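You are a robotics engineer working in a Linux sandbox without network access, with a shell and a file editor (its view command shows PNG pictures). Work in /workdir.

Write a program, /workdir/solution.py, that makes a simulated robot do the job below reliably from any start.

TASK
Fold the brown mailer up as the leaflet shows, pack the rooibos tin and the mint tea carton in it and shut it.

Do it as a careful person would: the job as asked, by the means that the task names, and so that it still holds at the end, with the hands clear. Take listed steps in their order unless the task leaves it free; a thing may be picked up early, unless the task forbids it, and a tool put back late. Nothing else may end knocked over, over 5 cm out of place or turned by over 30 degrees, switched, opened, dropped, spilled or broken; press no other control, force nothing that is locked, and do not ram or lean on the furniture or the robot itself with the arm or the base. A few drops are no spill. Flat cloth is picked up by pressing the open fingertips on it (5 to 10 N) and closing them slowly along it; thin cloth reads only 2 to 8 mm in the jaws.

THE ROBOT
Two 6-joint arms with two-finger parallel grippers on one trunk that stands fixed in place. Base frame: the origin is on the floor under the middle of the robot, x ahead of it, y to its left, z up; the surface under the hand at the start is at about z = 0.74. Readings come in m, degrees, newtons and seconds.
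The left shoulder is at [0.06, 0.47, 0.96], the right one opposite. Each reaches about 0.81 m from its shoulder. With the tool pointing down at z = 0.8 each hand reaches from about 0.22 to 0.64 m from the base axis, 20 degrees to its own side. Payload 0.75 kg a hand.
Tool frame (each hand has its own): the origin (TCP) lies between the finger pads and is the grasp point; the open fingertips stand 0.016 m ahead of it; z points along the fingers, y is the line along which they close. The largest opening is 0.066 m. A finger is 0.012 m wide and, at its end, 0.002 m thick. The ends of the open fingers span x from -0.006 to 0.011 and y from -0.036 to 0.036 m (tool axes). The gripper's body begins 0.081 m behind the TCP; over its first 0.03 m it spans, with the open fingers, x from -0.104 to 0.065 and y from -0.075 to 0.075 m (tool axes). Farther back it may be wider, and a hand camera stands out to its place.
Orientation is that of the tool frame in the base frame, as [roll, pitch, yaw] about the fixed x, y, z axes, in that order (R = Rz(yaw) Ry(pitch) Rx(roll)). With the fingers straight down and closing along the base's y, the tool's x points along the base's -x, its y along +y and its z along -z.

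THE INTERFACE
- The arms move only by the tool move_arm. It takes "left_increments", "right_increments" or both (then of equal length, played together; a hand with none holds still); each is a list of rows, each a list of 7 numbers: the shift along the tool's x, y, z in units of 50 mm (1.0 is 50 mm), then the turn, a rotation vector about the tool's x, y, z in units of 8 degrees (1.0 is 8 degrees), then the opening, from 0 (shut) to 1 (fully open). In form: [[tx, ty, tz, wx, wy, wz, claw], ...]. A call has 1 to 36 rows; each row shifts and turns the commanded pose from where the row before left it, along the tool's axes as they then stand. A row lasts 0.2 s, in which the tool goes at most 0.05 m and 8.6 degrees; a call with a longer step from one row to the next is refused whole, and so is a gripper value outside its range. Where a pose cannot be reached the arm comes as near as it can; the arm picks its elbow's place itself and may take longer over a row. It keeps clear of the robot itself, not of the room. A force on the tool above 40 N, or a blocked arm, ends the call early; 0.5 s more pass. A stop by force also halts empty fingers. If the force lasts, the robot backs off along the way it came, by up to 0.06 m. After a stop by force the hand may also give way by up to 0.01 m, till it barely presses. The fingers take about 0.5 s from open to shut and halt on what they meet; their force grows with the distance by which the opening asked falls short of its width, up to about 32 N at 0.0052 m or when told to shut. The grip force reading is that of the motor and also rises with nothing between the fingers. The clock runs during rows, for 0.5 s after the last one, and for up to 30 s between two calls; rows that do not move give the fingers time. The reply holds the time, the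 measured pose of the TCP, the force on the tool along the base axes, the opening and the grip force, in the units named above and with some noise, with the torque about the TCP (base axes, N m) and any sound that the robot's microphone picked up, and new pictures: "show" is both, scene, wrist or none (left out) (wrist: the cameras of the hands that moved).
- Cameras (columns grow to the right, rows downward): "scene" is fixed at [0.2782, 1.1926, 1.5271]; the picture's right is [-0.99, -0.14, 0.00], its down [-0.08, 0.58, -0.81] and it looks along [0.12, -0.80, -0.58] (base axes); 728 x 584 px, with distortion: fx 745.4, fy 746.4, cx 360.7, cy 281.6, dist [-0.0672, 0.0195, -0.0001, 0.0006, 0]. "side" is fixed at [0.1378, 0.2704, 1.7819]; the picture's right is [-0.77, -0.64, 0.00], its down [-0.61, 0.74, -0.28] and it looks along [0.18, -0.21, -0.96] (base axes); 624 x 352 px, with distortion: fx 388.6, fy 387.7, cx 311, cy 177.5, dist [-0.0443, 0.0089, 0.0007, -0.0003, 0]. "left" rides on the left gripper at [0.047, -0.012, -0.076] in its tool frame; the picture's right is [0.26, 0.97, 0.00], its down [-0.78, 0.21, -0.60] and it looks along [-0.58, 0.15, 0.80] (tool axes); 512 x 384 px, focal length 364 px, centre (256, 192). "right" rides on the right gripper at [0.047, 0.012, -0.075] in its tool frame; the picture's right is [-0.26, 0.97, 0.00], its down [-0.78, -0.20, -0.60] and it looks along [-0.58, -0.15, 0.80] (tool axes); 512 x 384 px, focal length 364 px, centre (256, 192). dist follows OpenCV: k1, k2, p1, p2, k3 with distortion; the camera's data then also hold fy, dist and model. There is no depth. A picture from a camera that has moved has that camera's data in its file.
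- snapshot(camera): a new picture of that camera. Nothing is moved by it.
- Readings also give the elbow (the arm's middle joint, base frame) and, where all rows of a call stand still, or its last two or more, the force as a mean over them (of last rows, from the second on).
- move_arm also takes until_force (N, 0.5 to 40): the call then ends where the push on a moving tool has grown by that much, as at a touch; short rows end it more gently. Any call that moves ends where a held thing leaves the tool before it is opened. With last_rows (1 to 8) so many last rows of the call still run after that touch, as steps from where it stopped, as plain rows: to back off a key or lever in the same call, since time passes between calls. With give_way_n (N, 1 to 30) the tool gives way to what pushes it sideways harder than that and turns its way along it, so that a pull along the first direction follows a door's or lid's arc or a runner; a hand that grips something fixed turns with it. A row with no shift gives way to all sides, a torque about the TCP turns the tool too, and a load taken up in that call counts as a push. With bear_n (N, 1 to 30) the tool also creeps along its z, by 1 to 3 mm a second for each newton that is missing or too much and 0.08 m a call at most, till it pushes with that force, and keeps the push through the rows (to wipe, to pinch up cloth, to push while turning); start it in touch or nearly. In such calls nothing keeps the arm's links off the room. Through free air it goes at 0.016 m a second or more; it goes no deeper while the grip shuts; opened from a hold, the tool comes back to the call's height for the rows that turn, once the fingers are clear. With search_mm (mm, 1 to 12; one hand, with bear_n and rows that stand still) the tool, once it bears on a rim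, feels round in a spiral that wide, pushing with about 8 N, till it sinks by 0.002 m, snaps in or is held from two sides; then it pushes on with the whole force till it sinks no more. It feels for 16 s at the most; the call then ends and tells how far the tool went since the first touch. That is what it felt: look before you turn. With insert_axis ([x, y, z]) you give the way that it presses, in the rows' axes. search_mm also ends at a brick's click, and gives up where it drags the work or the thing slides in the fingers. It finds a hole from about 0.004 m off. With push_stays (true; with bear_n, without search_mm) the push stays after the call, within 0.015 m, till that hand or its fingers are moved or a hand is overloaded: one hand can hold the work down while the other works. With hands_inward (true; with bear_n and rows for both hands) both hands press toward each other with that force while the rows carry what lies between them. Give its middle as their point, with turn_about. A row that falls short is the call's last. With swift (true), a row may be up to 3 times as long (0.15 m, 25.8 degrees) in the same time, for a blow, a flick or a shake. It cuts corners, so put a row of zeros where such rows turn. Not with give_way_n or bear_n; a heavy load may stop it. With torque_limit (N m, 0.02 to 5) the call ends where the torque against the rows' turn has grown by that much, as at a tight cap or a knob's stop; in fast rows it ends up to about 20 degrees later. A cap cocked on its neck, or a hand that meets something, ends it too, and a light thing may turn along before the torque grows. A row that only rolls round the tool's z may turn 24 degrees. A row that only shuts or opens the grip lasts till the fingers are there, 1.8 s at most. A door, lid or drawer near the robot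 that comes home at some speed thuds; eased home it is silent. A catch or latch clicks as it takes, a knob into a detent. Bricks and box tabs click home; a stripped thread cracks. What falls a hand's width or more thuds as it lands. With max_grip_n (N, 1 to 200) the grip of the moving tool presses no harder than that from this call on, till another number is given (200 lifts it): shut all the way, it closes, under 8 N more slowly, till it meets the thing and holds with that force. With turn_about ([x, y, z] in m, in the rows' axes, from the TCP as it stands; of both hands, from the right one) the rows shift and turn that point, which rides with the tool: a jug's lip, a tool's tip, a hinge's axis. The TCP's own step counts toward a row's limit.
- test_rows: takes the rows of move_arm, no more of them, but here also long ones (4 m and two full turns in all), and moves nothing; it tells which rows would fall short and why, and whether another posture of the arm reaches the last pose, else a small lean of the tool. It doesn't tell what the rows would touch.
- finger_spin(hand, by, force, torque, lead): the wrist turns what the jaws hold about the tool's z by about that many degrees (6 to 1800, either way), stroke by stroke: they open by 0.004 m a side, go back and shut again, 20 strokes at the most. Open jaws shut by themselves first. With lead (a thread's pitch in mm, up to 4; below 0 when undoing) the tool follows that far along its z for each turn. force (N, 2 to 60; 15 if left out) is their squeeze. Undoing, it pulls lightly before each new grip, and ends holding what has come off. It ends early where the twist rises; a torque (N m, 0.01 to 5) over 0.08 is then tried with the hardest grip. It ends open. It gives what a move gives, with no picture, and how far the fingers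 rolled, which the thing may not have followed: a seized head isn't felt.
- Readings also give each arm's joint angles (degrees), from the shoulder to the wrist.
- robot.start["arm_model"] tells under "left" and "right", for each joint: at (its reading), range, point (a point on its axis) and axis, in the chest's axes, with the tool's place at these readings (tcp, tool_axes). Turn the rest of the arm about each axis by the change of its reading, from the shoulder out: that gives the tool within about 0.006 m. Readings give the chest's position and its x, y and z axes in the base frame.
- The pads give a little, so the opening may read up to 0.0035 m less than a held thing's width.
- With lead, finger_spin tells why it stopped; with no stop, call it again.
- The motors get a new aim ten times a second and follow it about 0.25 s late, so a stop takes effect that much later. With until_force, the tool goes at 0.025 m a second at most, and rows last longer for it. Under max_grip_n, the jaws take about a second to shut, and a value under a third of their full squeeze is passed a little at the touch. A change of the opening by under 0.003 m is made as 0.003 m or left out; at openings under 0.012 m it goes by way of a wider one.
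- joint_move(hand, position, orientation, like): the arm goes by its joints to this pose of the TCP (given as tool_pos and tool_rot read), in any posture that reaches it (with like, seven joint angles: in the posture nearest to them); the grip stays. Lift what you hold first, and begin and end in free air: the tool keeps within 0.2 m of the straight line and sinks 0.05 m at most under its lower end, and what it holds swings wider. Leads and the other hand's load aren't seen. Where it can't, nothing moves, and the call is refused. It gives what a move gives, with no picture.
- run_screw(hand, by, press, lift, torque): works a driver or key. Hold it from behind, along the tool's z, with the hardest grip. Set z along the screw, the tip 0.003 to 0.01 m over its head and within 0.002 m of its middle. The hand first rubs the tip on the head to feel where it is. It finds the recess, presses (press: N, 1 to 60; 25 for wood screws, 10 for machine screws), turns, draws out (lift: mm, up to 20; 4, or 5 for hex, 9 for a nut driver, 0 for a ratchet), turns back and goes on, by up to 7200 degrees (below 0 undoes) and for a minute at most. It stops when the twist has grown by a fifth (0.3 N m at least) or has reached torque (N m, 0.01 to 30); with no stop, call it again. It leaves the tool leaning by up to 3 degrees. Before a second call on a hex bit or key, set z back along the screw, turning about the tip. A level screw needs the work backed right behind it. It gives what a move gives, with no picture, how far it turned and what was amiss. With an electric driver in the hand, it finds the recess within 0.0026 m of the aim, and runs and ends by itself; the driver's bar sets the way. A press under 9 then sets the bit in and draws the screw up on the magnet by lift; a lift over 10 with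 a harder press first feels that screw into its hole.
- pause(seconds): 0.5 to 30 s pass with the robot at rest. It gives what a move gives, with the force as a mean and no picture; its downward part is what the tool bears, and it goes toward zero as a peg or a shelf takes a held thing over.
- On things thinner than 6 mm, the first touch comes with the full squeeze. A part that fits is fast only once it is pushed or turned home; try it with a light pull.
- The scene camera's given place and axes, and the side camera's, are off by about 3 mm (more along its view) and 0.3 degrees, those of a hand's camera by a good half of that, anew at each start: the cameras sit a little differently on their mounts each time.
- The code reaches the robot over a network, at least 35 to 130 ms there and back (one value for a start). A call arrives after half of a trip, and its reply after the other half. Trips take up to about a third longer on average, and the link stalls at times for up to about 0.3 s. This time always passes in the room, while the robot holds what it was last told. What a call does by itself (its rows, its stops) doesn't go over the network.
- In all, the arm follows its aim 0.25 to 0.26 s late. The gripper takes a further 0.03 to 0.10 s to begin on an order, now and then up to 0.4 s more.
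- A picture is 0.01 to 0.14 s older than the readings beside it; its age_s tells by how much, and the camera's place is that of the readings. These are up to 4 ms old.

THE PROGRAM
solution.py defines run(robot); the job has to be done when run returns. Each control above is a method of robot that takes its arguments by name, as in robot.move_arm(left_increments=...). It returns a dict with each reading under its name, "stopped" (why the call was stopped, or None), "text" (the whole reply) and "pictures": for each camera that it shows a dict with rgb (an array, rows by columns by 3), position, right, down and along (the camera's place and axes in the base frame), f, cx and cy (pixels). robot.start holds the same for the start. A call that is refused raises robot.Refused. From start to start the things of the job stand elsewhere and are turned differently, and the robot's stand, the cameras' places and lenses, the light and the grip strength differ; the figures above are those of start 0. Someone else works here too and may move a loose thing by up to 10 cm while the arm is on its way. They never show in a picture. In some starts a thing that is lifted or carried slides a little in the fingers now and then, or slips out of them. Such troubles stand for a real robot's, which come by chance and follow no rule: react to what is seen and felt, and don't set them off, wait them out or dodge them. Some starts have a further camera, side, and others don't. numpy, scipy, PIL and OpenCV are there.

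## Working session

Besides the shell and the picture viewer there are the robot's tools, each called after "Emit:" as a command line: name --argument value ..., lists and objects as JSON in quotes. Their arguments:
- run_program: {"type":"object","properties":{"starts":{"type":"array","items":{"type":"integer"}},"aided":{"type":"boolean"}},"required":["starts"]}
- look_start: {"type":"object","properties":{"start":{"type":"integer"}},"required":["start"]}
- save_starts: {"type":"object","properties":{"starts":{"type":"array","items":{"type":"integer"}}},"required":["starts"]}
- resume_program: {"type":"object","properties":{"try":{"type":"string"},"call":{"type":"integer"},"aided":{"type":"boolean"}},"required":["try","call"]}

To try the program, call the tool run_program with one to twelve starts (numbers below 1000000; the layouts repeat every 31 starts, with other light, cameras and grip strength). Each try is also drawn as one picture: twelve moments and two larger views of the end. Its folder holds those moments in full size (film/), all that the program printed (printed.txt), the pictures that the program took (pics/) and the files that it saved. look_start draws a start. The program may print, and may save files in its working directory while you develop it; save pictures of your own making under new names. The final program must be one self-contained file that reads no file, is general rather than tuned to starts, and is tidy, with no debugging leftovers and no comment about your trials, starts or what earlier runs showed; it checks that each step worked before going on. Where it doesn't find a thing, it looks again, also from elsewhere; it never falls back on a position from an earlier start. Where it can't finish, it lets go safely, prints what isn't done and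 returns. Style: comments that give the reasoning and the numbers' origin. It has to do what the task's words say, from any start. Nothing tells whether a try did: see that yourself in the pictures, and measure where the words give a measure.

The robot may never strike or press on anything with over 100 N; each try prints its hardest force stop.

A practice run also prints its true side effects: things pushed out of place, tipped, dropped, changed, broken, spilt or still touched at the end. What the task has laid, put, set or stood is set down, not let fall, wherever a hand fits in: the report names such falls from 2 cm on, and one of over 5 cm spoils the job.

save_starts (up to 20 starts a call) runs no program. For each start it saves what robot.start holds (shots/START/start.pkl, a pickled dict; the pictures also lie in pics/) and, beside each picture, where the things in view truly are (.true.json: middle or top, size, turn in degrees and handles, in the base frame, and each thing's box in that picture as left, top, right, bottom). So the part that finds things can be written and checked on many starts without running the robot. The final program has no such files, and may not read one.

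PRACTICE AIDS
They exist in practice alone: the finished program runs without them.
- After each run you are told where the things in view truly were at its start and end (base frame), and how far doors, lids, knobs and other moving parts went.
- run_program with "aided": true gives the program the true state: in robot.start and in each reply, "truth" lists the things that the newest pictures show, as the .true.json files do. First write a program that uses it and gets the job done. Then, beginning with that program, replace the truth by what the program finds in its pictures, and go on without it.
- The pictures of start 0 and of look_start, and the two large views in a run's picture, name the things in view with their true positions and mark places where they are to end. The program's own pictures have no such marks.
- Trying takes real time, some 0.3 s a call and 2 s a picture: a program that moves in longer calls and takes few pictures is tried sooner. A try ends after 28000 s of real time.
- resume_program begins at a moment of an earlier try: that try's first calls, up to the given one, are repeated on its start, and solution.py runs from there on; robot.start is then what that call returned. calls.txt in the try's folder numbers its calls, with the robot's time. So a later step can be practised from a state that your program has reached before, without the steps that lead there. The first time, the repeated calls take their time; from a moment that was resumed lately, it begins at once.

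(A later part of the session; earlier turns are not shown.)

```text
truly, parts that move: brown mailer left wall top turns from 90 (shut) to 0 (open) degrees: 0 at the start, 0 to 0.3 on the way, 0.2 at the end; brown mailer left inner wall turns from 90 (shut) to 0 (open) degrees: 0 at the start, 0 to 0.3 on the way, 0.1 at the end; brown mailer left outer wall turns from 90 (shut) to 0 (open) degrees: -0 at the start, -0 to 0.8 on the way, 0.8 at the end; brown mailer left front ear turns from 90 (shut) to 0 (open) degrees: -0 at the start, -0 to -0 on the way, 0 at the end; brown mailer left back ear turns from 90 (shut) to 0 (open) degrees: 0 at the start, 0 to 0.1 on the way, 0.1 at the end; brown mailer right back ear turns from 90 (shut) to 0 (open) degrees: 0 at the start, -0.7 to 11 on the way, 7.4 at the end; brown mailer right outer wall turns from 90 (shut) to 0 (open) degrees: -0 at the start, -4.1 to 6.1 on the way, 0.9 at the end; brown mailer right wall top turns from 90 (shut) to 0 (open) degrees: 0 at the start, -0.6 to 0.7 on the way, -0.6 at the end

start 15: the program ran to its end; ended at 802 s after 323 calls; force stops 1, the hardest at 40 N; side effects: none; picture: runs/087_start15/film.png
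truly, at the start (base frame, m): brown mailer middle [0.375, -0.126, 0.741], turned -102.0 degrees; rooibos tin middle [0.425, 0.18, 0.749], turned 27.0 degrees; brown mailer inside top [0.379, -0.127, 0.743], turned -102.0 degrees; mint tea carton middle [0.453, -0.42, 0.749], turned 146.0 degrees; brown mailer left front ear middle [0.314, 0.009, 0.741], turned to -0.0 degrees (shut 90.0, open 0.0); brown mailer left outer wall middle [0.401, 0.001, 0.741], turned to -0.0 degrees (shut 90.0, open 0.0); brown mailer left wall top middle [0.408, 0.035, 0.741], turned to 0.0 degrees (shut 90.0, open 0.0); brown mailer left inner wall middle [0.415, 0.069, 0.741], turned to 0.0 degrees (shut 90.0, open 0.0); brown mailer left back ear middle [0.484, -0.026, 0.741], turned to 0.0 degrees (shut 90.0, open 0.0); brown mailer front wall middle [0.289, -0.108, 0.741], turned to 0.0 degrees (shut 90.0, open 0.0); brown mailer back wall middle [0.461, -0.144, 0.741], turned to -0.0 degrees (shut 90.0, open 0.0); brown mailer right back ear middle [0.435, -0.261, 0.741], turned to 0.0 degrees (shut 90.0, open 0.0); brown mailer right inner wall middle [0.334, -0.321, 0.741], turned to 0.0 degrees (shut 90.0, open 0.0); brown mailer left lid wing middle [0.568, -0.053, 0.741], turned to 0.0 degrees (shut 90.0, open 0.0); brown mailer right wall top middle [0.341, -0.288, 0.741], turned to 0.0 degrees (shut 90.0, open 0.0); brown mailer right lid wing middle [0.524, -0.269, 0.741], turned to 0.0 degrees (shut 90.0, open 0.0)
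truly, at the end (base frame, m): brown mailer middle [0.375, -0.001, 0.741], turned -89.0 degrees; rooibos tin middle [0.382, 0.034, 0.752], turned 1.0 degrees; brown mailer inside top [0.379, -0.001, 0.743], turned -89.0 degrees; mint tea carton middle [0.379, -0.037, 0.752], turned -180.0 degrees; brown mailer left lid wing middle [0.43, 0.11, 0.86], turned to 1.8 degrees (shut 90.0, open 0.0); brown mailer right lid wing middle [0.434, -0.11, 0.86], turned to 0.1 degrees (shut 90.0, open 0.0); brown mailer right wall top middle [0.376, -0.096, 0.805], turned to 84.2 degrees (shut 90.0, open 0.0); brown mailer left wall top middle [0.373, 0.094, 0.805], turned to 84.9 degrees (shut 90.0, open 0.0); brown mailer right outer wall middle [0.376, -0.1, 0.773], turned to 89.6 degrees (shut 90.0, open 0.0); brown mailer left outer wall middle [0.373, 0.097, 0.773], turned to 89.6 degrees (shut 90.0, open 0.0); brown mailer right front ear middle [0.344, -0.097, 0.772], turned to 89.5 degrees (shut 90.0, open 0.0); brown mailer right inner wall middle [0.376, -0.092, 0.774], turned to 95.1 degrees (shut 90.0, open 0.0); brown mailer left back ear middle [0.405, 0.094, 0.772], turned to 89.7 degrees (shut 90.0, open 0.0); brown mailer left inner wall middle [0.373, 0.09, 0.774], turned to 94.4 degrees (shut 90.0, open 0.0); brown mailer right back ear middle [0.408, -0.096, 0.772], turned to 89.5 degrees (shut 90.0, open 0.0); brown mailer left front ear middle [0.342, 0.093, 0.772], turned to 89.8 degrees (shut 90.0, open 0.0)
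truly, parts that move: brown mailer left front ear turns from 90 (shut) to 0 (open) degrees: -0 at the start, -40.6 to 172 on the way, 89.8 at the end; brown mailer left outer wall turns from 90 (shut) to 0 (open) degrees: -0 at the start, -0 to 90.6 on the way, 89.6 at the end; brown mailer left wall top turns from 90 (shut) to 0 (open) degrees: 0 at the start, -0.1 to 98.3 on the way, 84.9 at the end; brown mailer left inner wall turns from 90 (shut) to 0 (open) degrees: 0 at the start, 0 to 109 on the way, 94.4 at the end; brown mailer left back ear turns from 90 (shut) to 0 (open) degrees: 0 at the start, -27.5 to 172 on the way, 89.7 at the end; brown mailer front wall turns from 90 (shut) to 0 (open) degrees: 0 at the start, 0 to 149.9 on the way, 89.2 at the end; brown mailer back wall turns from 90 (shut) to 0 (open) degrees: -0 at the start, -0.1 to 147.6 on the way, 89.2 at the end; brown mailer right back ear turns from 90 (shut) to 0 (open) degrees: 0 at the start, -13.4 to 172 on the way, 89.5 at the end

start 16: the program ran to its end; ended at 793 s after 313 calls; force stops 1, the hardest at 40 N; side effects: none; picture: runs/087_start16/film.png
truly, at the start (base frame, m): brown mailer middle [0.327, -0.076, 0.741], turned -75.0 degrees; rooibos tin middle [0.401, 0.263, 0.749], turned 117.0 degrees; brown mailer inside top [0.331, -0.075, 0.743], turned -75.0 degrees; mint tea carton middle [0.439, -0.484, 0.749], turned 57.0 degrees; brown mailer left outer wall middle [0.293, 0.05, 0.741], turned to -0.0 degrees (shut 90.0, open 0.0); brown mailer left wall top middle [0.284, 0.083, 0.741], turned to 0.0 degrees (shut 90.0, open 0.0); brown mailer left front ear middle [0.212, 0.017, 0.741], turned to -0.0 degrees (shut 90.0, open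 0.0); brown mailer left inner wall middle [0.275, 0.116, 0.741], turned to 0.0 degrees (shut 90.0, open 0.0); brown mailer left back ear middle [0.379, 0.063, 0.741], turned to 0.0 degrees (shut 90.0, open 0.0); brown mailer front wall middle [0.242, -0.099, 0.741], turned to 0.0 degrees (shut 90.0, open 0.0); thick post middle [0.355, -0.598, 0.808], turned -90.0 degrees; brown mailer right inner wall middle [0.379, -0.268, 0.741], turned to 0.0 degrees (shut 90.0, open 0.0); brown mailer back wall middle [0.412, -0.053, 0.741], turned to -0.0 degrees (shut 90.0, open 0.0); brown mailer right wall top middle [0.37, -0.235, 0.741], turned to 0.0 degrees (shut 90.0, open 0.0); brown mailer left lid wing middle [0.467, 0.076, 0.741], turned to 0.0 degrees (shut 90.0, open 0.0); thin post middle [0.299, -0.598, 0.8], turned -90.0 degrees
truly, at the end (base frame, m): brown mailer middle [0.371, -0.004, 0.741], turned -89.0 degrees; rooibos tin middle [0.375, 0.029, 0.752], turned -179.0 degrees; brown mailer inside top [0.375, -0.004, 0.743], turned -89.0 degrees; mint tea carton middle [0.378, -0.039, 0.752], turned -179.0 degrees; brown mailer left lid wing middle [0.427, 0.107, 0.86], turned to 1.7 degrees (shut 90.0, open 0.0); brown mailer right lid wing middle [0.432, -0.113, 0.86], turned to 0.1 degrees (shut 90.0, open 0.0); brown mailer right wall top middle [0.373, -0.099, 0.805], turned to 85.9 degrees (shut 90.0, open 0.0); brown mailer left wall top middle [0.37, 0.091, 0.805], turned to 85.5 degrees (shut 90.0, open 0.0); brown mailer right outer wall middle [0.373, -0.103, 0.773], turned to 89.6 degrees (shut 90.0, open 0.0); brown mailer left outer wall middle [0.369, 0.094, 0.773], turned to 89.6 degrees (shut 90.0, open 0.0); brown mailer right front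 ear middle [0.341, -0.1, 0.772], turned to 89.5 degrees (shut 90.0, open 0.0); brown mailer right inner wall middle [0.373, -0.096, 0.774], turned to 93.5 degrees (shut 90.0, open 0.0); brown mailer left back ear middle [0.401, 0.091, 0.772], turned to 89.9 degrees (shut 90.0, open 0.0); brown mailer left inner wall middle [0.37, 0.087, 0.774], turned to 93.9 degrees (shut 90.0, open 0.0); brown mailer right back ear middle [0.405, -0.099, 0.772], turned to 89.5 degrees (shut 90.0, open 0.0); brown mailer left front ear middle [0.338, 0.09, 0.772], turned to 90.0 degrees (shut 90.0, open 0.0)
truly, parts that move: brown mailer left outer wall turns from 90 (shut) to 0 (open) degrees: -0 at the start, -0.1 to 90.6 on the way, 89.6 at the end; brown mailer left wall top turns from 90 (shut) to 0 (open) degrees: 0 at the start, -0.2 to 98.7 on the way, 85.5 at the end; brown mailer left front ear turns from 90 (shut) to 0 (open) degrees: -0 at the start, -32.4 to 172 on the way, 90 at the end; brown mailer left inner wall turns from 90 (shut) to 0 (open) degrees: 0 at the start, -0.1 to 107.5 on the way, 93.9 at the end; brown mailer left back ear turns from 90 (shut) to 0 (open) degrees: 0 at the start, -24.2 to 172 on the way, 89.9 at the end; brown mailer front wall turns from 90 (shut) to 0 (open) degrees: 0 at the start, 0 to 148 on the way, 89.3 at the end; brown mailer right inner wall turns from 90 (shut) to 0 (open) degrees: 0 at the start, -0.1 to 109.9 on the way, 93.5 at the end; brown mailer back wall turns from 90 (shut) to 0 (open) degrees: -0 at the start, -0.1 to 146.5 on the way, 89.2 at the end

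start 17: the program ran to its end; ended at 783 s after 317 calls; force stops 0; side effects: none; picture: runs/087_start17/film.png
truly, at the start (base frame, m): brown mailer middle [0.361, -0.008, 0.741], turned -57.0 degrees; rooibos tin middle [0.352, 0.271, 0.749], turned 124.0 degrees; brown mailer inside top [0.364, -0.006, 0.743], turned -57.0 degrees; mint tea carton middle [0.422, -0.3, 0.749], turned -146.0 degrees; brown mailer left back ear middle [0.369, 0.14, 0.741], turned to 0.0 degrees (shut 90.0, open 0.0); brown mailer left lid wing middle [0.448, 0.179, 0.741], turned to 0.0 degrees (shut 90.0, open 0.0); brown mailer left outer wall middle [0.29, 0.101, 0.741], turned to -0.0 degrees (shut 90.0, open 0.0); brown mailer left wall top middle [0.271, 0.131, 0.741], turned to 0.0 degrees (shut 90.0, open 0.0); brown mailer right front ear middle [0.352, -0.156, 0.741], turned to -0.0 degrees (shut 90.0, open 0.0); brown mailer left inner wall middle [0.253, 0.16, 0.741], turned to 0.0 degrees (shut 90.0, open 0.0); brown mailer back wall middle [0.435, 0.04, 0.741], turned to -0.0 degrees (shut 90.0, open 0.0); brown mailer lid middle [0.507, 0.086, 0.741], turned to -0.0 degrees (shut 90.0, open 0.0); brown mailer front wall middle [0.287, -0.055, 0.741], turned to 0.0 degrees (shut 90.0, open 0.0); brown mailer right outer wall middle [0.431, -0.117, 0.741], turned to -0.0 degrees (shut 90.0, open 0.0); brown mailer right wall top middle [0.45, -0.147, 0.741], turned to 0.0 degrees (shut 90.0, open 0.0); brown mailer right inner wall middle [0.468, -0.176, 0.741], turned to 0.0 degrees (shut 90.0, open 0.0)
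truly, at the end (base frame, m): brown mailer middle [0.376, -0.001, 0.741], turned -89.0 degrees; rooibos tin middle [0.379, 0.033, 0.752], turned 1.0 degrees; brown mailer inside top [0.38, -0.001, 0.743], turned -89.0 degrees; mint tea carton middle [0.379, -0.035, 0.752], turned 1.0 degrees; brown mailer left lid wing middle [0.43, 0.11, 0.86], turned to 2.8 degrees (shut 90.0, open 0.0); brown mailer right lid wing middle [0.436, -0.111, 0.86], turned to 0.0 degrees (shut 90.0, open 0.0); brown mailer right wall top middle [0.377, -0.097, 0.805], turned to 80.8 degrees (shut 90.0, open 0.0); brown mailer left wall top middle [0.374, 0.094, 0.805], turned to 81.3 degrees (shut 90.0, open 0.0); brown mailer right outer wall middle [0.377, -0.1, 0.773], turned to 89.6 degrees (shut 90.0, open 0.0); brown mailer left outer wall middle [0.374, 0.097, 0.773], turned to 89.6 degrees (shut 90.0, open 0.0); brown mailer right inner wall middle [0.377, -0.093, 0.775], turned to 98.5 degrees (shut 90.0, open 0.0); brown mailer right front ear middle [0.346, -0.097, 0.772], turned to 89.5 degrees (shut 90.0, open 0.0); brown mailer left back ear middle [0.406, 0.094, 0.772], turned to 89.9 degrees (shut 90.0, open 0.0); brown mailer left inner wall middle [0.374, 0.09, 0.775], turned to 98.0 degrees (shut 90.0, open 0.0); brown mailer right back ear middle [0.409, -0.096, 0.772], turned to 89.5 degrees (shut 90.0, open 0.0); brown mailer left front ear middle [0.342, 0.093, 0.772], turned to 89.9 degrees (shut 90.0, open 0.0)
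truly, parts that move: brown mailer left back ear turns from 90 (shut) to 0 (open) degrees: 0 at the start, -27.8 to 172 on the way, 89.9 at the end; brown mailer left lid wing turns from 90 (shut) to 0 (open) degrees: 0 at the start, -18.9 to 39 on the way, 2.8 at the end; brown mailer left outer wall turns from 90 (shut) to 0 (open) degrees: -0 at the start, -0 to 90.6 on the way, 89.6 at the end; brown mailer left wall top turns from 90 (shut) to 0 (open) degrees: 0 at the start, -0.3 to 98.6 on the way, 81.3 at the end; brown mailer right front ear turns from 90 (shut) to 0 (open) degrees: -0 at the start, -31.8 to 172 on the way, 89.5 at the end; brown mailer left inner wall turns from 90 (shut) to 0 (open) degrees: 0 at the start, -0.1 to 104.2 on the way, 98 at the end; brown mailer back wall turns from 90 (shut) to 0 (open) degrees: -0 at the start, -0.1 to 148.2 on the way, 89.2 at the end; brown mailer lid turns from 90 (shut) to 0 (open) degrees: -0 at the start, -5.5 to 4.6 on the way, 0.2 at the end

start 19: the program ran to its end; ended at 987 s after 372 calls; force stops 0; side effects: none; picture: runs/087_start19/film.png
truly, at the start (base frame, m): brown mailer middle [0.344, -0.124, 0.741], turned -110.0 degrees; rooibos tin middle [0.31, 0.145, 0.749], turned -112.0 degrees; brown mailer inside top [0.348, -0.125, 0.743], turned -110.0 degrees; mint tea carton middle [0.455, -0.421, 0.749], turned -29.0 degrees; brown mailer right inner wall middle [0.276, -0.311, 0.741], turned to 0.0 degrees (shut 90.0, open 0.0); brown mailer left front ear middle [0.303, 0.018, 0.741], turned to -0.0 degrees (shut 90.0, open 0.0); brown mailer right back ear middle [0.385, -0.266, 0.741], turned to 0.0 degrees (shut 90.0, open 0.0); brown mailer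 right wall top middle [0.288, -0.279, 0.741], turned to 0.0 degrees (shut 90.0, open 0.0); brown mailer left outer wall middle [0.388, -0.002, 0.741], turned to -0.0 degrees (shut 90.0, open 0.0); brown mailer front wall middle [0.262, -0.094, 0.741], turned to 0.0 degrees (shut 90.0, open 0.0); brown mailer right outer wall middle [0.3, -0.246, 0.741], turned to -0.0 degrees (shut 90.0, open 0.0); brown mailer right lid wing middle [0.471, -0.287, 0.741], turned to 0.0 degrees (shut 90.0, open 0.0); brown mailer left wall top middle [0.4, 0.031, 0.741], turned to 0.0 degrees (shut 90.0, open 0.0); brown mailer left inner wall middle [0.412, 0.063, 0.741], turned to 0.0 degrees (shut 90.0, open 0.0); thick post middle [0.355, -0.648, 0.808], turned -90.0 degrees; thin post middle [0.299, -0.648, 0.8], turned -90.0 degrees
truly, at the end (base frame, m): brown mailer middle [0.383, -0.013, 0.741], turned -93.0 degrees; rooibos tin middle [0.386, 0.021, 0.752], turned -3.0 degrees; brown mailer inside top [0.387, -0.013, 0.743], turned -93.0 degrees; mint tea carton middle [0.37, -0.043, 0.752], turned -3.0 degrees; brown mailer left wall top middle [0.388, 0.082, 0.805], turned to 82.4 degrees (shut 90.0, open 0.0); brown mailer right wall top middle [0.378, -0.108, 0.805], turned to 80.7 degrees (shut 90.0, open 0.0); brown mailer left outer wall middle [0.388, 0.086, 0.773], turned to 89.6 degrees (shut 90.0, open 0.0); brown mailer right outer wall middle [0.378, -0.111, 0.773], turned to 89.6 degrees (shut 90.0, open 0.0); brown mailer left front ear middle [0.356, 0.084, 0.772], turned to 89.5 degrees (shut 90.0, open 0.0); brown mailer right back ear middle [0.41, -0.109, 0.772], turned to 89.5 degrees (shut 90.0, open 0.0); brown mailer left inner wall middle [0.388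, 0.079, 0.774], turned to 96.9 degrees (shut 90.0, open 0.0); brown mailer right inner wall middle [0.378, -0.104, 0.775], turned to 98.6 degrees (shut 90.0, open 0.0); brown mailer left lid wing middle [0.387, 0.071, 0.788], turned to 98.2 degrees (shut 90.0, open 0.0); brown mailer left back ear middle [0.42, 0.081, 0.772], turned to 89.5 degrees (shut 90.0, open 0.0); brown mailer right lid wing middle [0.378, -0.095, 0.789], turned to 101.8 degrees (shut 90.0, open 0.0); brown mailer right front ear middle [0.346, -0.106, 0.772], turned to 89.5 degrees (shut 90.0, open 0.0)
truly, parts that move: brown mailer right inner wall turns from 90 (shut) to 0 (open) degrees: 0 at the start, -0.2 to 110.7 on the way, 98.6 at the end; brown mailer left front ear turns from 90 (shut) to 0 (open) degrees: -0 at the start, -27.9 to 172 on the way, 89.5 at the end; brown mailer right back ear turns from 90 (shut) to 0 (open) degrees: 0 at the start, -10.7 to 172 on the way, 89.5 at the end; brown mailer right wall top turns from 90 (shut) to 0 (open) degrees: 0 at the start, -0.1 to 90.2 on the way, 80.7 at the end; brown mailer left outer wall turns from 90 (shut) to 0 (open) degrees: -0 at the start, -0 to 90.6 on the way, 89.6 at the end; brown mailer front wall turns from 90 (shut) to 0 (open) degrees: 0 at the start, 0 to 146.9 on the way, 89.1 at the end; brown mailer right outer wall turns from 90 (shut) to 0 (open) degrees: -0 at the start, -0.1 to 90.9 on the way, 89.6 at the end; brown mailer right lid wing turns from 90 (shut) to 0 (open) degrees: 0 at the start, -0.3 to 172 on the way, 101.8 at the end

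start 20: the program ran to its end; ended at 758 s after 312 calls; force stops 0; side effects: none; picture: runs/087_start20/film.png
truly, at the start (base frame, m): brown mailer middle [0.354, 0.12, 0.741], turned -69.0 degrees; rooibos tin middle [0.436, 0.439, 0.749], turned 22.0 degrees; brown mailer inside top [0.358, 0.122, 0.743], turned -69.0 degrees; mint tea carton middle [0.393, -0.224, 0.749], turned 28.0 degrees; brown mailer left back ear middle [0.393, 0.263, 0.741], turned to 0.0 degrees (shut 90.0, open 0.0); brown mailer left lid wing middle [0.478, 0.286, 0.741], turned to 0.0 degrees (shut 90.0, open 0.0); brown mailer right front ear middle [0.316, -0.023, 0.741], turned to -0.0 degrees (shut 90.0, open 0.0); brown mailer left outer wall middle [0.308, 0.242, 0.741], turned to -0.0 degrees (shut 90.0, open 0.0); brown mailer left wall top middle [0.296, 0.274, 0.741], turned to 0.0 degrees (shut 90.0, open 0.0); brown mailer left inner wall middle [0.283, 0.306, 0.741], turned to 0.0 degrees (shut 90.0, open 0.0); brown mailer back wall middle [0.437, 0.152, 0.741], turned to -0.0 degrees (shut 90.0, open 0.0); brown mailer right outer wall middle [0.401, -0.001, 0.741], turned to -0.0 degrees (shut 90.0, open 0.0); brown mailer right wall top middle [0.413, -0.034, 0.741], turned to 0.0 degrees (shut 90.0, open 0.0); brown mailer front wall middle [0.272, 0.089, 0.741], turned to 0.0 degrees (shut 90.0, open 0.0); brown mailer lid middle [0.517, 0.182, 0.741], turned to -0.0 degrees (shut 90.0, open 0.0); brown mailer right inner wall middle [0.425, -0.066, 0.741], turned to 0.0 degrees (shut 90.0, open 0.0)
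truly, at the end (base frame, m): brown mailer middle [0.375, -0.005, 0.741], turned -91.0 degrees; rooibos tin middle [0.381, 0.031, 0.752], turned -1.0 degrees; brown mailer inside top [0.379, -0.005, 0.743], turned -91.0 degrees; mint tea carton middle [0.374, -0.04, 0.752], turned 179.0 degrees; brown mailer right lid wing middle [0.43, -0.116, 0.86], turned to 0.1 degrees (shut 90.0, open 0.0); brown mailer left lid wing middle [0.434, 0.104, 0.86], turned to 2.2 degrees (shut 90.0, open 0.0); brown mailer right wall top middle [0.373, -0.1, 0.805], turned to 81.4 degrees (shut 90.0, open 0.0); brown mailer left wall top middle [0.377, 0.091, 0.805], turned to 81.5 degrees (shut 90.0, open 0.0); brown mailer right outer wall middle [0.373, -0.103, 0.773], turned to 89.6 degrees (shut 90.0, open 0.0); brown mailer left outer wall middle [0.377, 0.094, 0.773], turned to 89.6 degrees (shut 90.0, open 0.0); brown mailer right inner wall middle [0.373, -0.096, 0.775], turned to 97.9 degrees (shut 90.0, open 0.0); brown mailer right back ear middle [0.404, -0.1, 0.772], turned to 89.5 degrees (shut 90.0, open 0.0); brown mailer left inner wall middle [0.377, 0.087, 0.775], turned to 97.8 degrees (shut 90.0, open 0.0); brown mailer left front ear middle [0.345, 0.091, 0.772], turned to 89.8 degrees (shut 90.0, open 0.0); brown mailer right front ear middle [0.341, -0.099, 0.772], turned to 89.5 degrees (shut 90.0, open 0.0); brown mailer left back ear middle [0.408, 0.09, 0.772], turned to 89.8 degrees (shut 90.0, open 0.0)
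truly, parts that move: brown mailer left back ear turns from 90 (shut) to 0 (open) degrees: 0 at the start, -28.5 to 172 on the way, 89.8 at the end; brown mailer left lid wing turns from 90 (shut) to 0 (open) degrees: 0 at the start, -20.3 to 23.8 on the way, 2.2 at the end; brown mailer right front ear turns from 90 (shut) to 0 (open) degrees: -0 at the start, -34 to 172 on the way, 89.5 at the end; brown mailer left outer wall turns from 90 (shut) to 0 (open) degrees: -0 at the start, -0.1 to 90.6 on the way, 89.6 at the end; brown mailer left wall top turns from 90 (shut) to 0 (open) degrees: 0 at the start, -0.2 to 98.3 on the way, 81.5 at the end; brown mailer left inner wall turns from 90 (shut) to 0 (open) degrees: 0 at the start, -0.1 to 104.6 on the way, 97.8 at the end; brown mailer back wall turns from 90 (shut) to 0 (open) degrees: -0 at the start, -0.1 to 148.4 on the way, 89.2 at the end; brown mailer right outer wall turns from 90 (shut) to 0 (open) degrees: -0 at the start, -0.1 to 91 on the way, 89.6 at the end

start 22: the program ran to its end; ended at 752 s after 297 calls; force stops 0; side effects: none; picture: runs/087_start22/film.png
truly, at the start (base frame, m): brown mailer middle [0.292, -0.039, 0.741], turned -72.0 degrees; rooibos tin middle [0.452, 0.313, 0.749], turned -122.0 degrees; brown mailer inside top [0.295, -0.038, 0.743], turned -72.0 degrees; mint tea carton middle [0.443, -0.437, 0.749], turned 72.0 degrees; brown mailer left back ear middle [0.337, 0.102, 0.741], turned to 0.0 degrees (shut 90.0, open 0.0); brown mailer right inner wall middle [0.353, -0.228, 0.741], turned to 0.0 degrees (shut 90.0, open 0.0); brown mailer left outer wall middle [0.252, 0.085, 0.741], turned to -0.0 degrees (shut 90.0, open 0.0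); brown mailer left lid wing middle [0.424, 0.12, 0.741], turned to 0.0 degrees (shut 90.0, open 0.0); brown mailer left wall top middle [0.241, 0.118, 0.741], turned to 0.0 degrees (shut 90.0, open 0.0); brown mailer back wall middle [0.376, -0.012, 0.741], turned to -0.0 degrees (shut 90.0, open 0.0); brown mailer left inner wall middle [0.23, 0.15, 0.741], turned to 0.0 degrees (shut 90.0, open 0.0); brown mailer right wall top middle [0.343, -0.196, 0.741], turned to 0.0 degrees (shut 90.0, open 0.0); brown mailer lid middle [0.458, 0.015, 0.741], turned to -0.0 degrees (shut 90.0, open 0.0); thick post middle [0.305, -0.548, 0.808], turned -90.0 degrees; brown mailer right outer wall middle [0.332, -0.163, 0.741], turned to -0.0 degrees (shut 90.0, open 0.0); brown mailer right back ear middle [0.411, -0.126, 0.741], turned to 0.0 degrees (shut 90.0, open 0.0)
truly, at the end (base frame, m): brown mailer middle [0.37, -0.006, 0.741], turned -90.0 degrees; rooibos tin middle [0.377, 0.026, 0.752], turned -180.0 degrees; brown mailer inside top [0.374, -0.006, 0.743], turned -90.0 degrees; mint tea carton middle [0.374, -0.042, 0.752], turned 1.0 degrees; brown mailer left lid wing middle [0.427, 0.105, 0.86], turned to 1.8 degrees (shut 90.0, open 0.0); brown mailer right lid wing middle [0.429, -0.116, 0.86], turned to -0.1 degrees (shut 90.0, open 0.0); brown mailer right wall top middle [0.371, -0.101, 0.805], turned to 81.3 degrees (shut 90.0, open 0.0); brown mailer left wall top middle [0.369, 0.089, 0.805], turned to 81.6 degrees (shut 90.0, open 0.0); brown mailer right outer wall middle [0.371, -0.104, 0.773], turned to 89.6 degrees (shut 90.0, open 0.0); brown mailer left outer wall middle [0.369, 0.093, 0.773], turned to 89.6 degrees (shut 90.0, open 0.0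); brown mailer right inner wall middle [0.371, -0.097, 0.775], turned to 98.0 degrees (shut 90.0, open 0.0); brown mailer right front ear middle [0.339, -0.101, 0.772], turned to 89.5 degrees (shut 90.0, open 0.0); brown mailer right back ear middle [0.403, -0.101, 0.772], turned to 89.5 degrees (shut 90.0, open 0.0); brown mailer left inner wall middle [0.37, 0.085, 0.775], turned to 97.6 degrees (shut 90.0, open 0.0); brown mailer left back ear middle [0.401, 0.089, 0.772], turned to 89.9 degrees (shut 90.0, open 0.0); brown mailer left front ear middle [0.338, 0.089, 0.772], turned to 89.9 degrees (shut 90.0, open 0.0)
truly, parts that move: brown mailer left back ear turns from 90 (shut) to 0 (open) degrees: 0 at the start, -27.7 to 172 on the way, 89.9 at the end; brown mailer right inner wall turns from 90 (shut) to 0 (open) degrees: 0 at the start, -0.1 to 109.1 on the way, 98 at the end; brown mailer left outer wall turns from 90 (shut) to 0 (open) degrees: -0 at the start, -0.1 to 90.6 on the way, 89.6 at the end; brown mailer left lid wing turns from 90 (shut) to 0 (open) degrees: 0 at the start, -17.3 to 25.5 on the way, 1.8 at the end; brown mailer left wall top turns from 90 (shut) to 0 (open) degrees: 0 at the start, -1.5 to 98.6 on the way, 81.6 at the end; brown mailer back wall turns from 90 (shut) to 0 (open) degrees: -0 at the start, -0.1 to 147.6 on the way, 89.2 at the end; brown mailer left inner wall turns from 90 (shut) to 0 (open) degrees: 0 at the start, -0.1 to 104.7 on the way, 97.6 at the end; brown mailer right wall top turns from 90 (shut) to 0 (open) degrees: 0 at the start, -1.7 to 95.2 on the way, 81.3 at the end

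start 24: the program ran to its end; ended at 954 s after 365 calls; force stops 0; side effects: none; picture: runs/087_start24/film.png
truly, at the start (base frame, m): brown mailer middle [0.327, -0.025, 0.741], turned -120.0 degrees; rooibos tin middle [0.235, 0.39, 0.749], turned -20.0 degrees; brown mailer inside top [0.331, -0.027, 0.743], turned -120.0 degrees; mint tea carton middle [0.335, -0.406, 0.749], turned -157.0 degrees; brown mailer right lid wing middle [0.423, -0.208, 0.741], turned to 0.0 degrees (shut 90.0, open 0.0); brown mailer right back ear middle [0.342, -0.172, 0.741], turned to 0.0 degrees (shut 90.0, open 0.0); brown mailer tuck flap middle [0.55, -0.154, 0.741], turned to -0.0 degrees (shut 90.0, open 0.0); brown mailer lid middle [0.478, -0.112, 0.741], turned to -0.0 degrees (shut 90.0, open 0.0); brown mailer left front ear middle [0.312, 0.122, 0.741], turned to -0.0 degrees (shut 90.0, open 0.0); brown mailer left outer wall middle [0.392, 0.088, 0.741], turned to -0.0 degrees (shut 90.0, open 0.0); brown mailer left wall top middle [0.41, 0.118, 0.741], turned to 0.0 degrees (shut 90.0, open 0.0); brown mailer back wall middle [0.403, -0.069, 0.741], turned to -0.0 degrees (shut 90.0, open 0.0); brown mailer left inner wall middle [0.427, 0.148, 0.741], turned to 0.0 degrees (shut 90.0, open 0.0); brown mailer front wall middle [0.251, 0.019, 0.741], turned to 0.0 degrees (shut 90.0, open 0.0); brown mailer right wall top middle [0.245, -0.168, 0.741], turned to 0.0 degrees (shut 90.0, open 0.0); brown mailer right outer wall middle [0.262, -0.137, 0.741], turned to -0.0 degrees (shut 90.0, open 0.0)
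truly, at the end (base frame, m): brown mailer middle [0.387, -0.018, 0.741], turned -89.0 degrees; rooibos tin middle [0.389, 0.017, 0.752], turned -178.0 degrees; brown mailer inside top [0.391, -0.018, 0.743], turned -89.0 degrees; mint tea carton middle [0.377, -0.056, 0.752], turned 1.0 degrees; brown mailer left wall top middle [0.385, 0.077, 0.805], turned to 86.3 degrees (shut 90.0, open 0.0); brown mailer right wall top middle [0.389, -0.113, 0.805], turned to 80.1 degrees (shut 90.0, open 0.0); brown mailer left outer wall middle [0.385, 0.081, 0.773], turned to 89.6 degrees (shut 90.0, open 0.0); brown mailer right outer wall middle [0.389, -0.116, 0.773], turned to 89.6 degrees (shut 90.0, open 0.0); brown mailer left lid wing middle [0.385, 0.068, 0.788], turned to 93.5 degrees (shut 90.0, open 0.0); brown mailer left back ear middle [0.417, 0.078, 0.772], turned to 89.5 degrees (shut 90.0, open 0.0); brown mailer left inner wall middle [0.385, 0.074, 0.774], turned to 93.0 degrees (shut 90.0, open 0.0); brown mailer right inner wall middle [0.389, -0.109, 0.775], turned to 99.1 degrees (shut 90.0, open 0.0); brown mailer right front ear middle [0.357, -0.114, 0.772], turned to 89.5 degrees (shut 90.0, open 0.0); brown mailer right back ear middle [0.421, -0.112, 0.772], turned to 89.5 degrees (shut 90.0, open 0.0); brown mailer left front ear middle [0.353, 0.077, 0.772], turned to 89.5 degrees (shut 90.0, open 0.0); brown mailer right lid wing middle [0.389, -0.101, 0.788], turned to 98.4 degrees (shut 90.0, open 0.0)
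truly, parts that move: brown mailer right lid wing turns from 90 (shut) to 0 (open) degrees: 0 at the start, -0.2 to 172 on the way, 98.4 at the end; brown mailer right back ear turns from 90 (shut) to 0 (open) degrees: 0 at the start, -13.2 to 172 on the way, 89.5 at the end; brown mailer tuck flap turns from 90 (shut) to 0 (open) degrees: -0 at the start, -0.1 to 111.2 on the way, 94.4 at the end; brown mailer lid turns from 90 (shut) to 0 (open) degrees: -0 at the start, -6.1 to 84 on the way, 84 at the end; brown mailer left front ear turns from 90 (shut) to 0 (open) degrees: -0 at the start, -29.3 to 172 on the way, 89.5 at the end; brown mailer left outer wall turns from 90 (shut) to 0 (open) degrees: -0 at the start, -0.1 to 90.6 on the way, 89.6 at the end; brown mailer left wall top turns from 90 (shut) to 0 (open) degrees: 0 at the start, -0.1 to 99 on the way, 86.3 at the end; brown mailer back wall turns from 90 (shut) to 0 (open) degrees: -0 at the start, -0.1 to 147.3 on the way, 89.1 at the end

start 25: the program ran to its end; ended at 796 s after 314 calls; force stops 0; side effects: none; picture: runs/087_start25/film.png
truly, at the start (base frame, m): brown mailer middle [0.325, 0.105, 0.741], turned -108.0 degrees; rooibos tin middle [0.403, 0.47, 0.749], turned -167.0 degrees; brown mailer inside top [0.329, 0.104, 0.743], turned -108.0 degrees; mint tea carton middle [0.332, -0.321, 0.749], turned 45.0 degrees; brown mailer right back ear middle [0.369, -0.036, 0.741], turned to 0.0 degrees (shut 90.0, open 0.0); brown mailer left outer wall middle [0.366, 0.228, 0.741], turned to -0.0 degrees (shut 90.0, open 0.0); brown mailer left wall top middle [0.377, 0.261, 0.741], turned to 0.0 degrees (shut 90.0, open 0.0); brown mailer right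 outer wall middle [0.284, -0.018, 0.741], turned to -0.0 degrees (shut 90.0, open 0.0); brown mailer left front ear middle [0.28, 0.246, 0.741], turned to -0.0 degrees (shut 90.0, open 0.0); brown mailer left inner wall middle [0.387, 0.294, 0.741], turned to 0.0 degrees (shut 90.0, open 0.0); brown mailer right wall top middle [0.273, -0.052, 0.741], turned to 0.0 degrees (shut 90.0, open 0.0); brown mailer right inner wall middle [0.262, -0.084, 0.741], turned to 0.0 degrees (shut 90.0, open 0.0); brown mailer right lid wing middle [0.456, -0.055, 0.741], turned to 0.0 degrees (shut 90.0, open 0.0); brown mailer left back ear middle [0.445, 0.192, 0.741], turned to 0.0 degrees (shut 90.0, open 0.0); brown mailer back wall middle [0.408, 0.077, 0.741], turned to -0.0 degrees (shut 90.0, open 0.0); brown mailer front wall middle [0.241, 0.133, 0.741], turned to 0.0 degrees (shut 90.0, open 0.0)
truly, at the end (base frame, m): brown mailer middle [0.374, 0.005, 0.741], turned -89.0 degrees; rooibos tin middle [0.374, 0.041, 0.752], turned 1.0 degrees; brown mailer inside top [0.378, 0.005, 0.743], turned -89.0 degrees; mint tea carton middle [0.379, -0.031, 0.752], turned -178.0 degrees; brown mailer left lid wing middle [0.43, 0.116, 0.86], turned to 1.9 degrees (shut 90.0, open 0.0); brown mailer right lid wing middle [0.435, -0.104, 0.86], turned to 0.1 degrees (shut 90.0, open 0.0); brown mailer right wall top middle [0.376, -0.09, 0.805], turned to 82.3 degrees (shut 90.0, open 0.0); brown mailer left wall top middle [0.373, 0.1, 0.805], turned to 83.8 degrees (shut 90.0, open 0.0); brown mailer right outer wall middle [0.376, -0.094, 0.773], turned to 89.6 degrees (shut 90.0, open 0.0); brown mailer left outer wall middle [0.373, 0.103, 0.773], turned to 89.6 degrees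 (shut 90.0, open 0.0); brown mailer right inner wall middle [0.376, -0.087, 0.774], turned to 97.0 degrees (shut 90.0, open 0.0); brown mailer right front ear middle [0.344, -0.091, 0.772], turned to 89.5 degrees (shut 90.0, open 0.0); brown mailer left inner wall middle [0.373, 0.096, 0.774], turned to 95.5 degrees (shut 90.0, open 0.0); brown mailer left back ear middle [0.404, 0.1, 0.772], turned to 89.8 degrees (shut 90.0, open 0.0); brown mailer right back ear middle [0.408, -0.09, 0.772], turned to 89.5 degrees (shut 90.0, open 0.0); brown mailer left front ear middle [0.341, 0.099, 0.772], turned to 89.8 degrees (shut 90.0, open 0.0)
truly, parts that move: brown mailer right back ear turns from 90 (shut) to 0 (open) degrees: 0 at the start, -15.2 to 172 on the way, 89.5 at the end; brown mailer left outer wall turns from 90 (shut) to 0 (open) degrees: -0 at the start, -0.1 to 90.6 on the way, 89.6 at the end; brown mailer left wall top turns from 90 (shut) to 0 (open) degrees: 0 at the start, -0.1 to 97.9 on the way, 83.8 at the end; brown mailer right outer wall turns from 90 (shut) to 0 (open) degrees: -0 at the start, -0.1 to 90.7 on the way, 89.6 at the end; brown mailer left front ear turns from 90 (shut) to 0 (open) degrees: -0 at the start, -28.2 to 172 on the way, 89.8 at the end; brown mailer left inner wall turns from 90 (shut) to 0 (open) degrees: 0 at the start, -0.1 to 104.4 on the way, 95.5 at the end; brown mailer right wall top turns from 90 (shut) to 0 (open) degrees: 0 at the start, -1.6 to 96.1 on the way, 82.3 at the end; brown mailer right inner wall turns from 90 (shut) to 0 (open) degrees: 0 at the start, -0.1 to 112.6 on the way, 97 at the end

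start 27: the program ran to its end; ended at 952 s after 396 calls; force stops 0; side effects: none; picture: runs/087_start27/film.png
truly, at the start (base frame, m): brown mailer middle [0.271, 0.002, 0.741], turned -65.0 degrees; rooibos tin middle [0.294, 0.313, 0.749], turned 172.0 degrees; brown mailer inside top [0.275, 0.004, 0.743], turned -65.0 degrees; mint tea carton middle [0.477, -0.262, 0.749], turned -79.0 degrees; brown mailer right outer wall middle [0.327, -0.115, 0.741], turned to -0.0 degrees (shut 90.0, open 0.0); brown mailer right wall top middle [0.342, -0.147, 0.741], turned to 0.0 degrees (shut 90.0, open 0.0); brown mailer left back ear middle [0.298, 0.148, 0.741], turned to 0.0 degrees (shut 90.0, open 0.0); brown mailer right inner wall middle [0.357, -0.178, 0.741], turned to 0.0 degrees (shut 90.0, open 0.0); brown mailer left lid wing middle [0.382, 0.177, 0.741], turned to 0.0 degrees (shut 90.0, open 0.0); brown mailer right front ear middle [0.244, -0.144, 0.741], turned to -0.0 degrees (shut 90.0, open 0.0); brown mailer right back ear middle [0.401, -0.069, 0.741], turned to 0.0 degrees (shut 90.0, open 0.0); brown mailer back wall middle [0.351, 0.04, 0.741], turned to -0.0 degrees (shut 90.0, open 0.0); brown mailer left outer wall middle [0.215, 0.119, 0.741], turned to -0.0 degrees (shut 90.0, open 0.0); brown mailer lid middle [0.429, 0.077, 0.741], turned to -0.0 degrees (shut 90.0, open 0.0); brown mailer left wall top middle [0.2, 0.151, 0.741], turned to 0.0 degrees (shut 90.0, open 0.0); brown mailer left inner wall middle [0.186, 0.182, 0.741], turned to 0.0 degrees (shut 90.0, open 0.0)
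truly, at the end (base frame, m): brown mailer middle [0.369, 0.001, 0.741], turned -91.0 degrees; rooibos tin middle [0.371, 0.036, 0.752], turned -1.0 degrees; brown mailer inside top [0.373, 0.001, 0.743], turned -91.0 degrees; mint tea carton middle [0.369, -0.035, 0.752], turned 180.0 degrees; brown mailer right lid wing middle [0.425, -0.11, 0.86], turned to 0.1 degrees (shut 90.0, open 0.0); brown mailer left lid wing middle [0.426, 0.111, 0.86], turned to 2.4 degrees (shut 90.0, open 0.0); brown mailer right wall top middle [0.367, -0.094, 0.805], turned to 80.6 degrees (shut 90.0, open 0.0); brown mailer left wall top middle [0.37, 0.096, 0.805], turned to 79.9 degrees (shut 90.0, open 0.0); brown mailer right outer wall middle [0.367, -0.098, 0.773], turned to 89.6 degrees (shut 90.0, open 0.0); brown mailer left outer wall middle [0.37, 0.099, 0.773], turned to 89.6 degrees (shut 90.0, open 0.0); brown mailer right inner wall middle [0.368, -0.09, 0.775], turned to 98.6 degrees (shut 90.0, open 0.0); brown mailer left inner wall middle [0.369, 0.092, 0.775], turned to 99.3 degrees (shut 90.0, open 0.0); brown mailer right back ear middle [0.399, -0.094, 0.772], turned to 89.6 degrees (shut 90.0, open 0.0); brown mailer left front ear middle [0.338, 0.096, 0.772], turned to 89.5 degrees (shut 90.0, open 0.0); brown mailer left back ear middle [0.401, 0.096, 0.772], turned to 89.5 degrees (shut 90.0, open 0.0); brown mailer right front ear middle [0.336, -0.094, 0.772], turned to 89.7 degrees (shut 90.0, open 0.0)
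truly, parts that move: brown mailer right outer wall turns from 90 (shut) to 0 (open) degrees: -0 at the start, -0.1 to 91 on the way, 89.6 at the end; brown mailer right wall top turns from 90 (shut) to 0 (open) degrees: 0 at the start, -1.1 to 91.2 on the way, 80.6 at the end; brown mailer left back ear turns from 90 (shut) to 0 (open) degrees: 0 at the start, -27.8 to 172 on the way, 89.5 at the end; brown mailer right inner wall turns from 90 (shut) to 0 (open) degrees: 0 at the start, 0 to 109.4 on the way, 98.6 at the end; brown mailer left lid wing turns from 90 (shut) to 0 (open) degrees: 0 at the start, -18.3 to 31.7 on the way, 2.4 at the end; brown mailer right front ear turns from 90 (shut) to 0 (open) degrees: -0 at the start, -33.8 to 172 on the way, 89.7 at the end; brown mailer right back ear turns from 90 (shut) to 0 (open) degrees: 0 at the start, -13.9 to 172 on the way, 89.6 at the end; brown mailer back wall turns from 90 (shut) to 0 (open) degrees: -0 at the start, -0.1 to 148.1 on the way, 89.3 at the end
```

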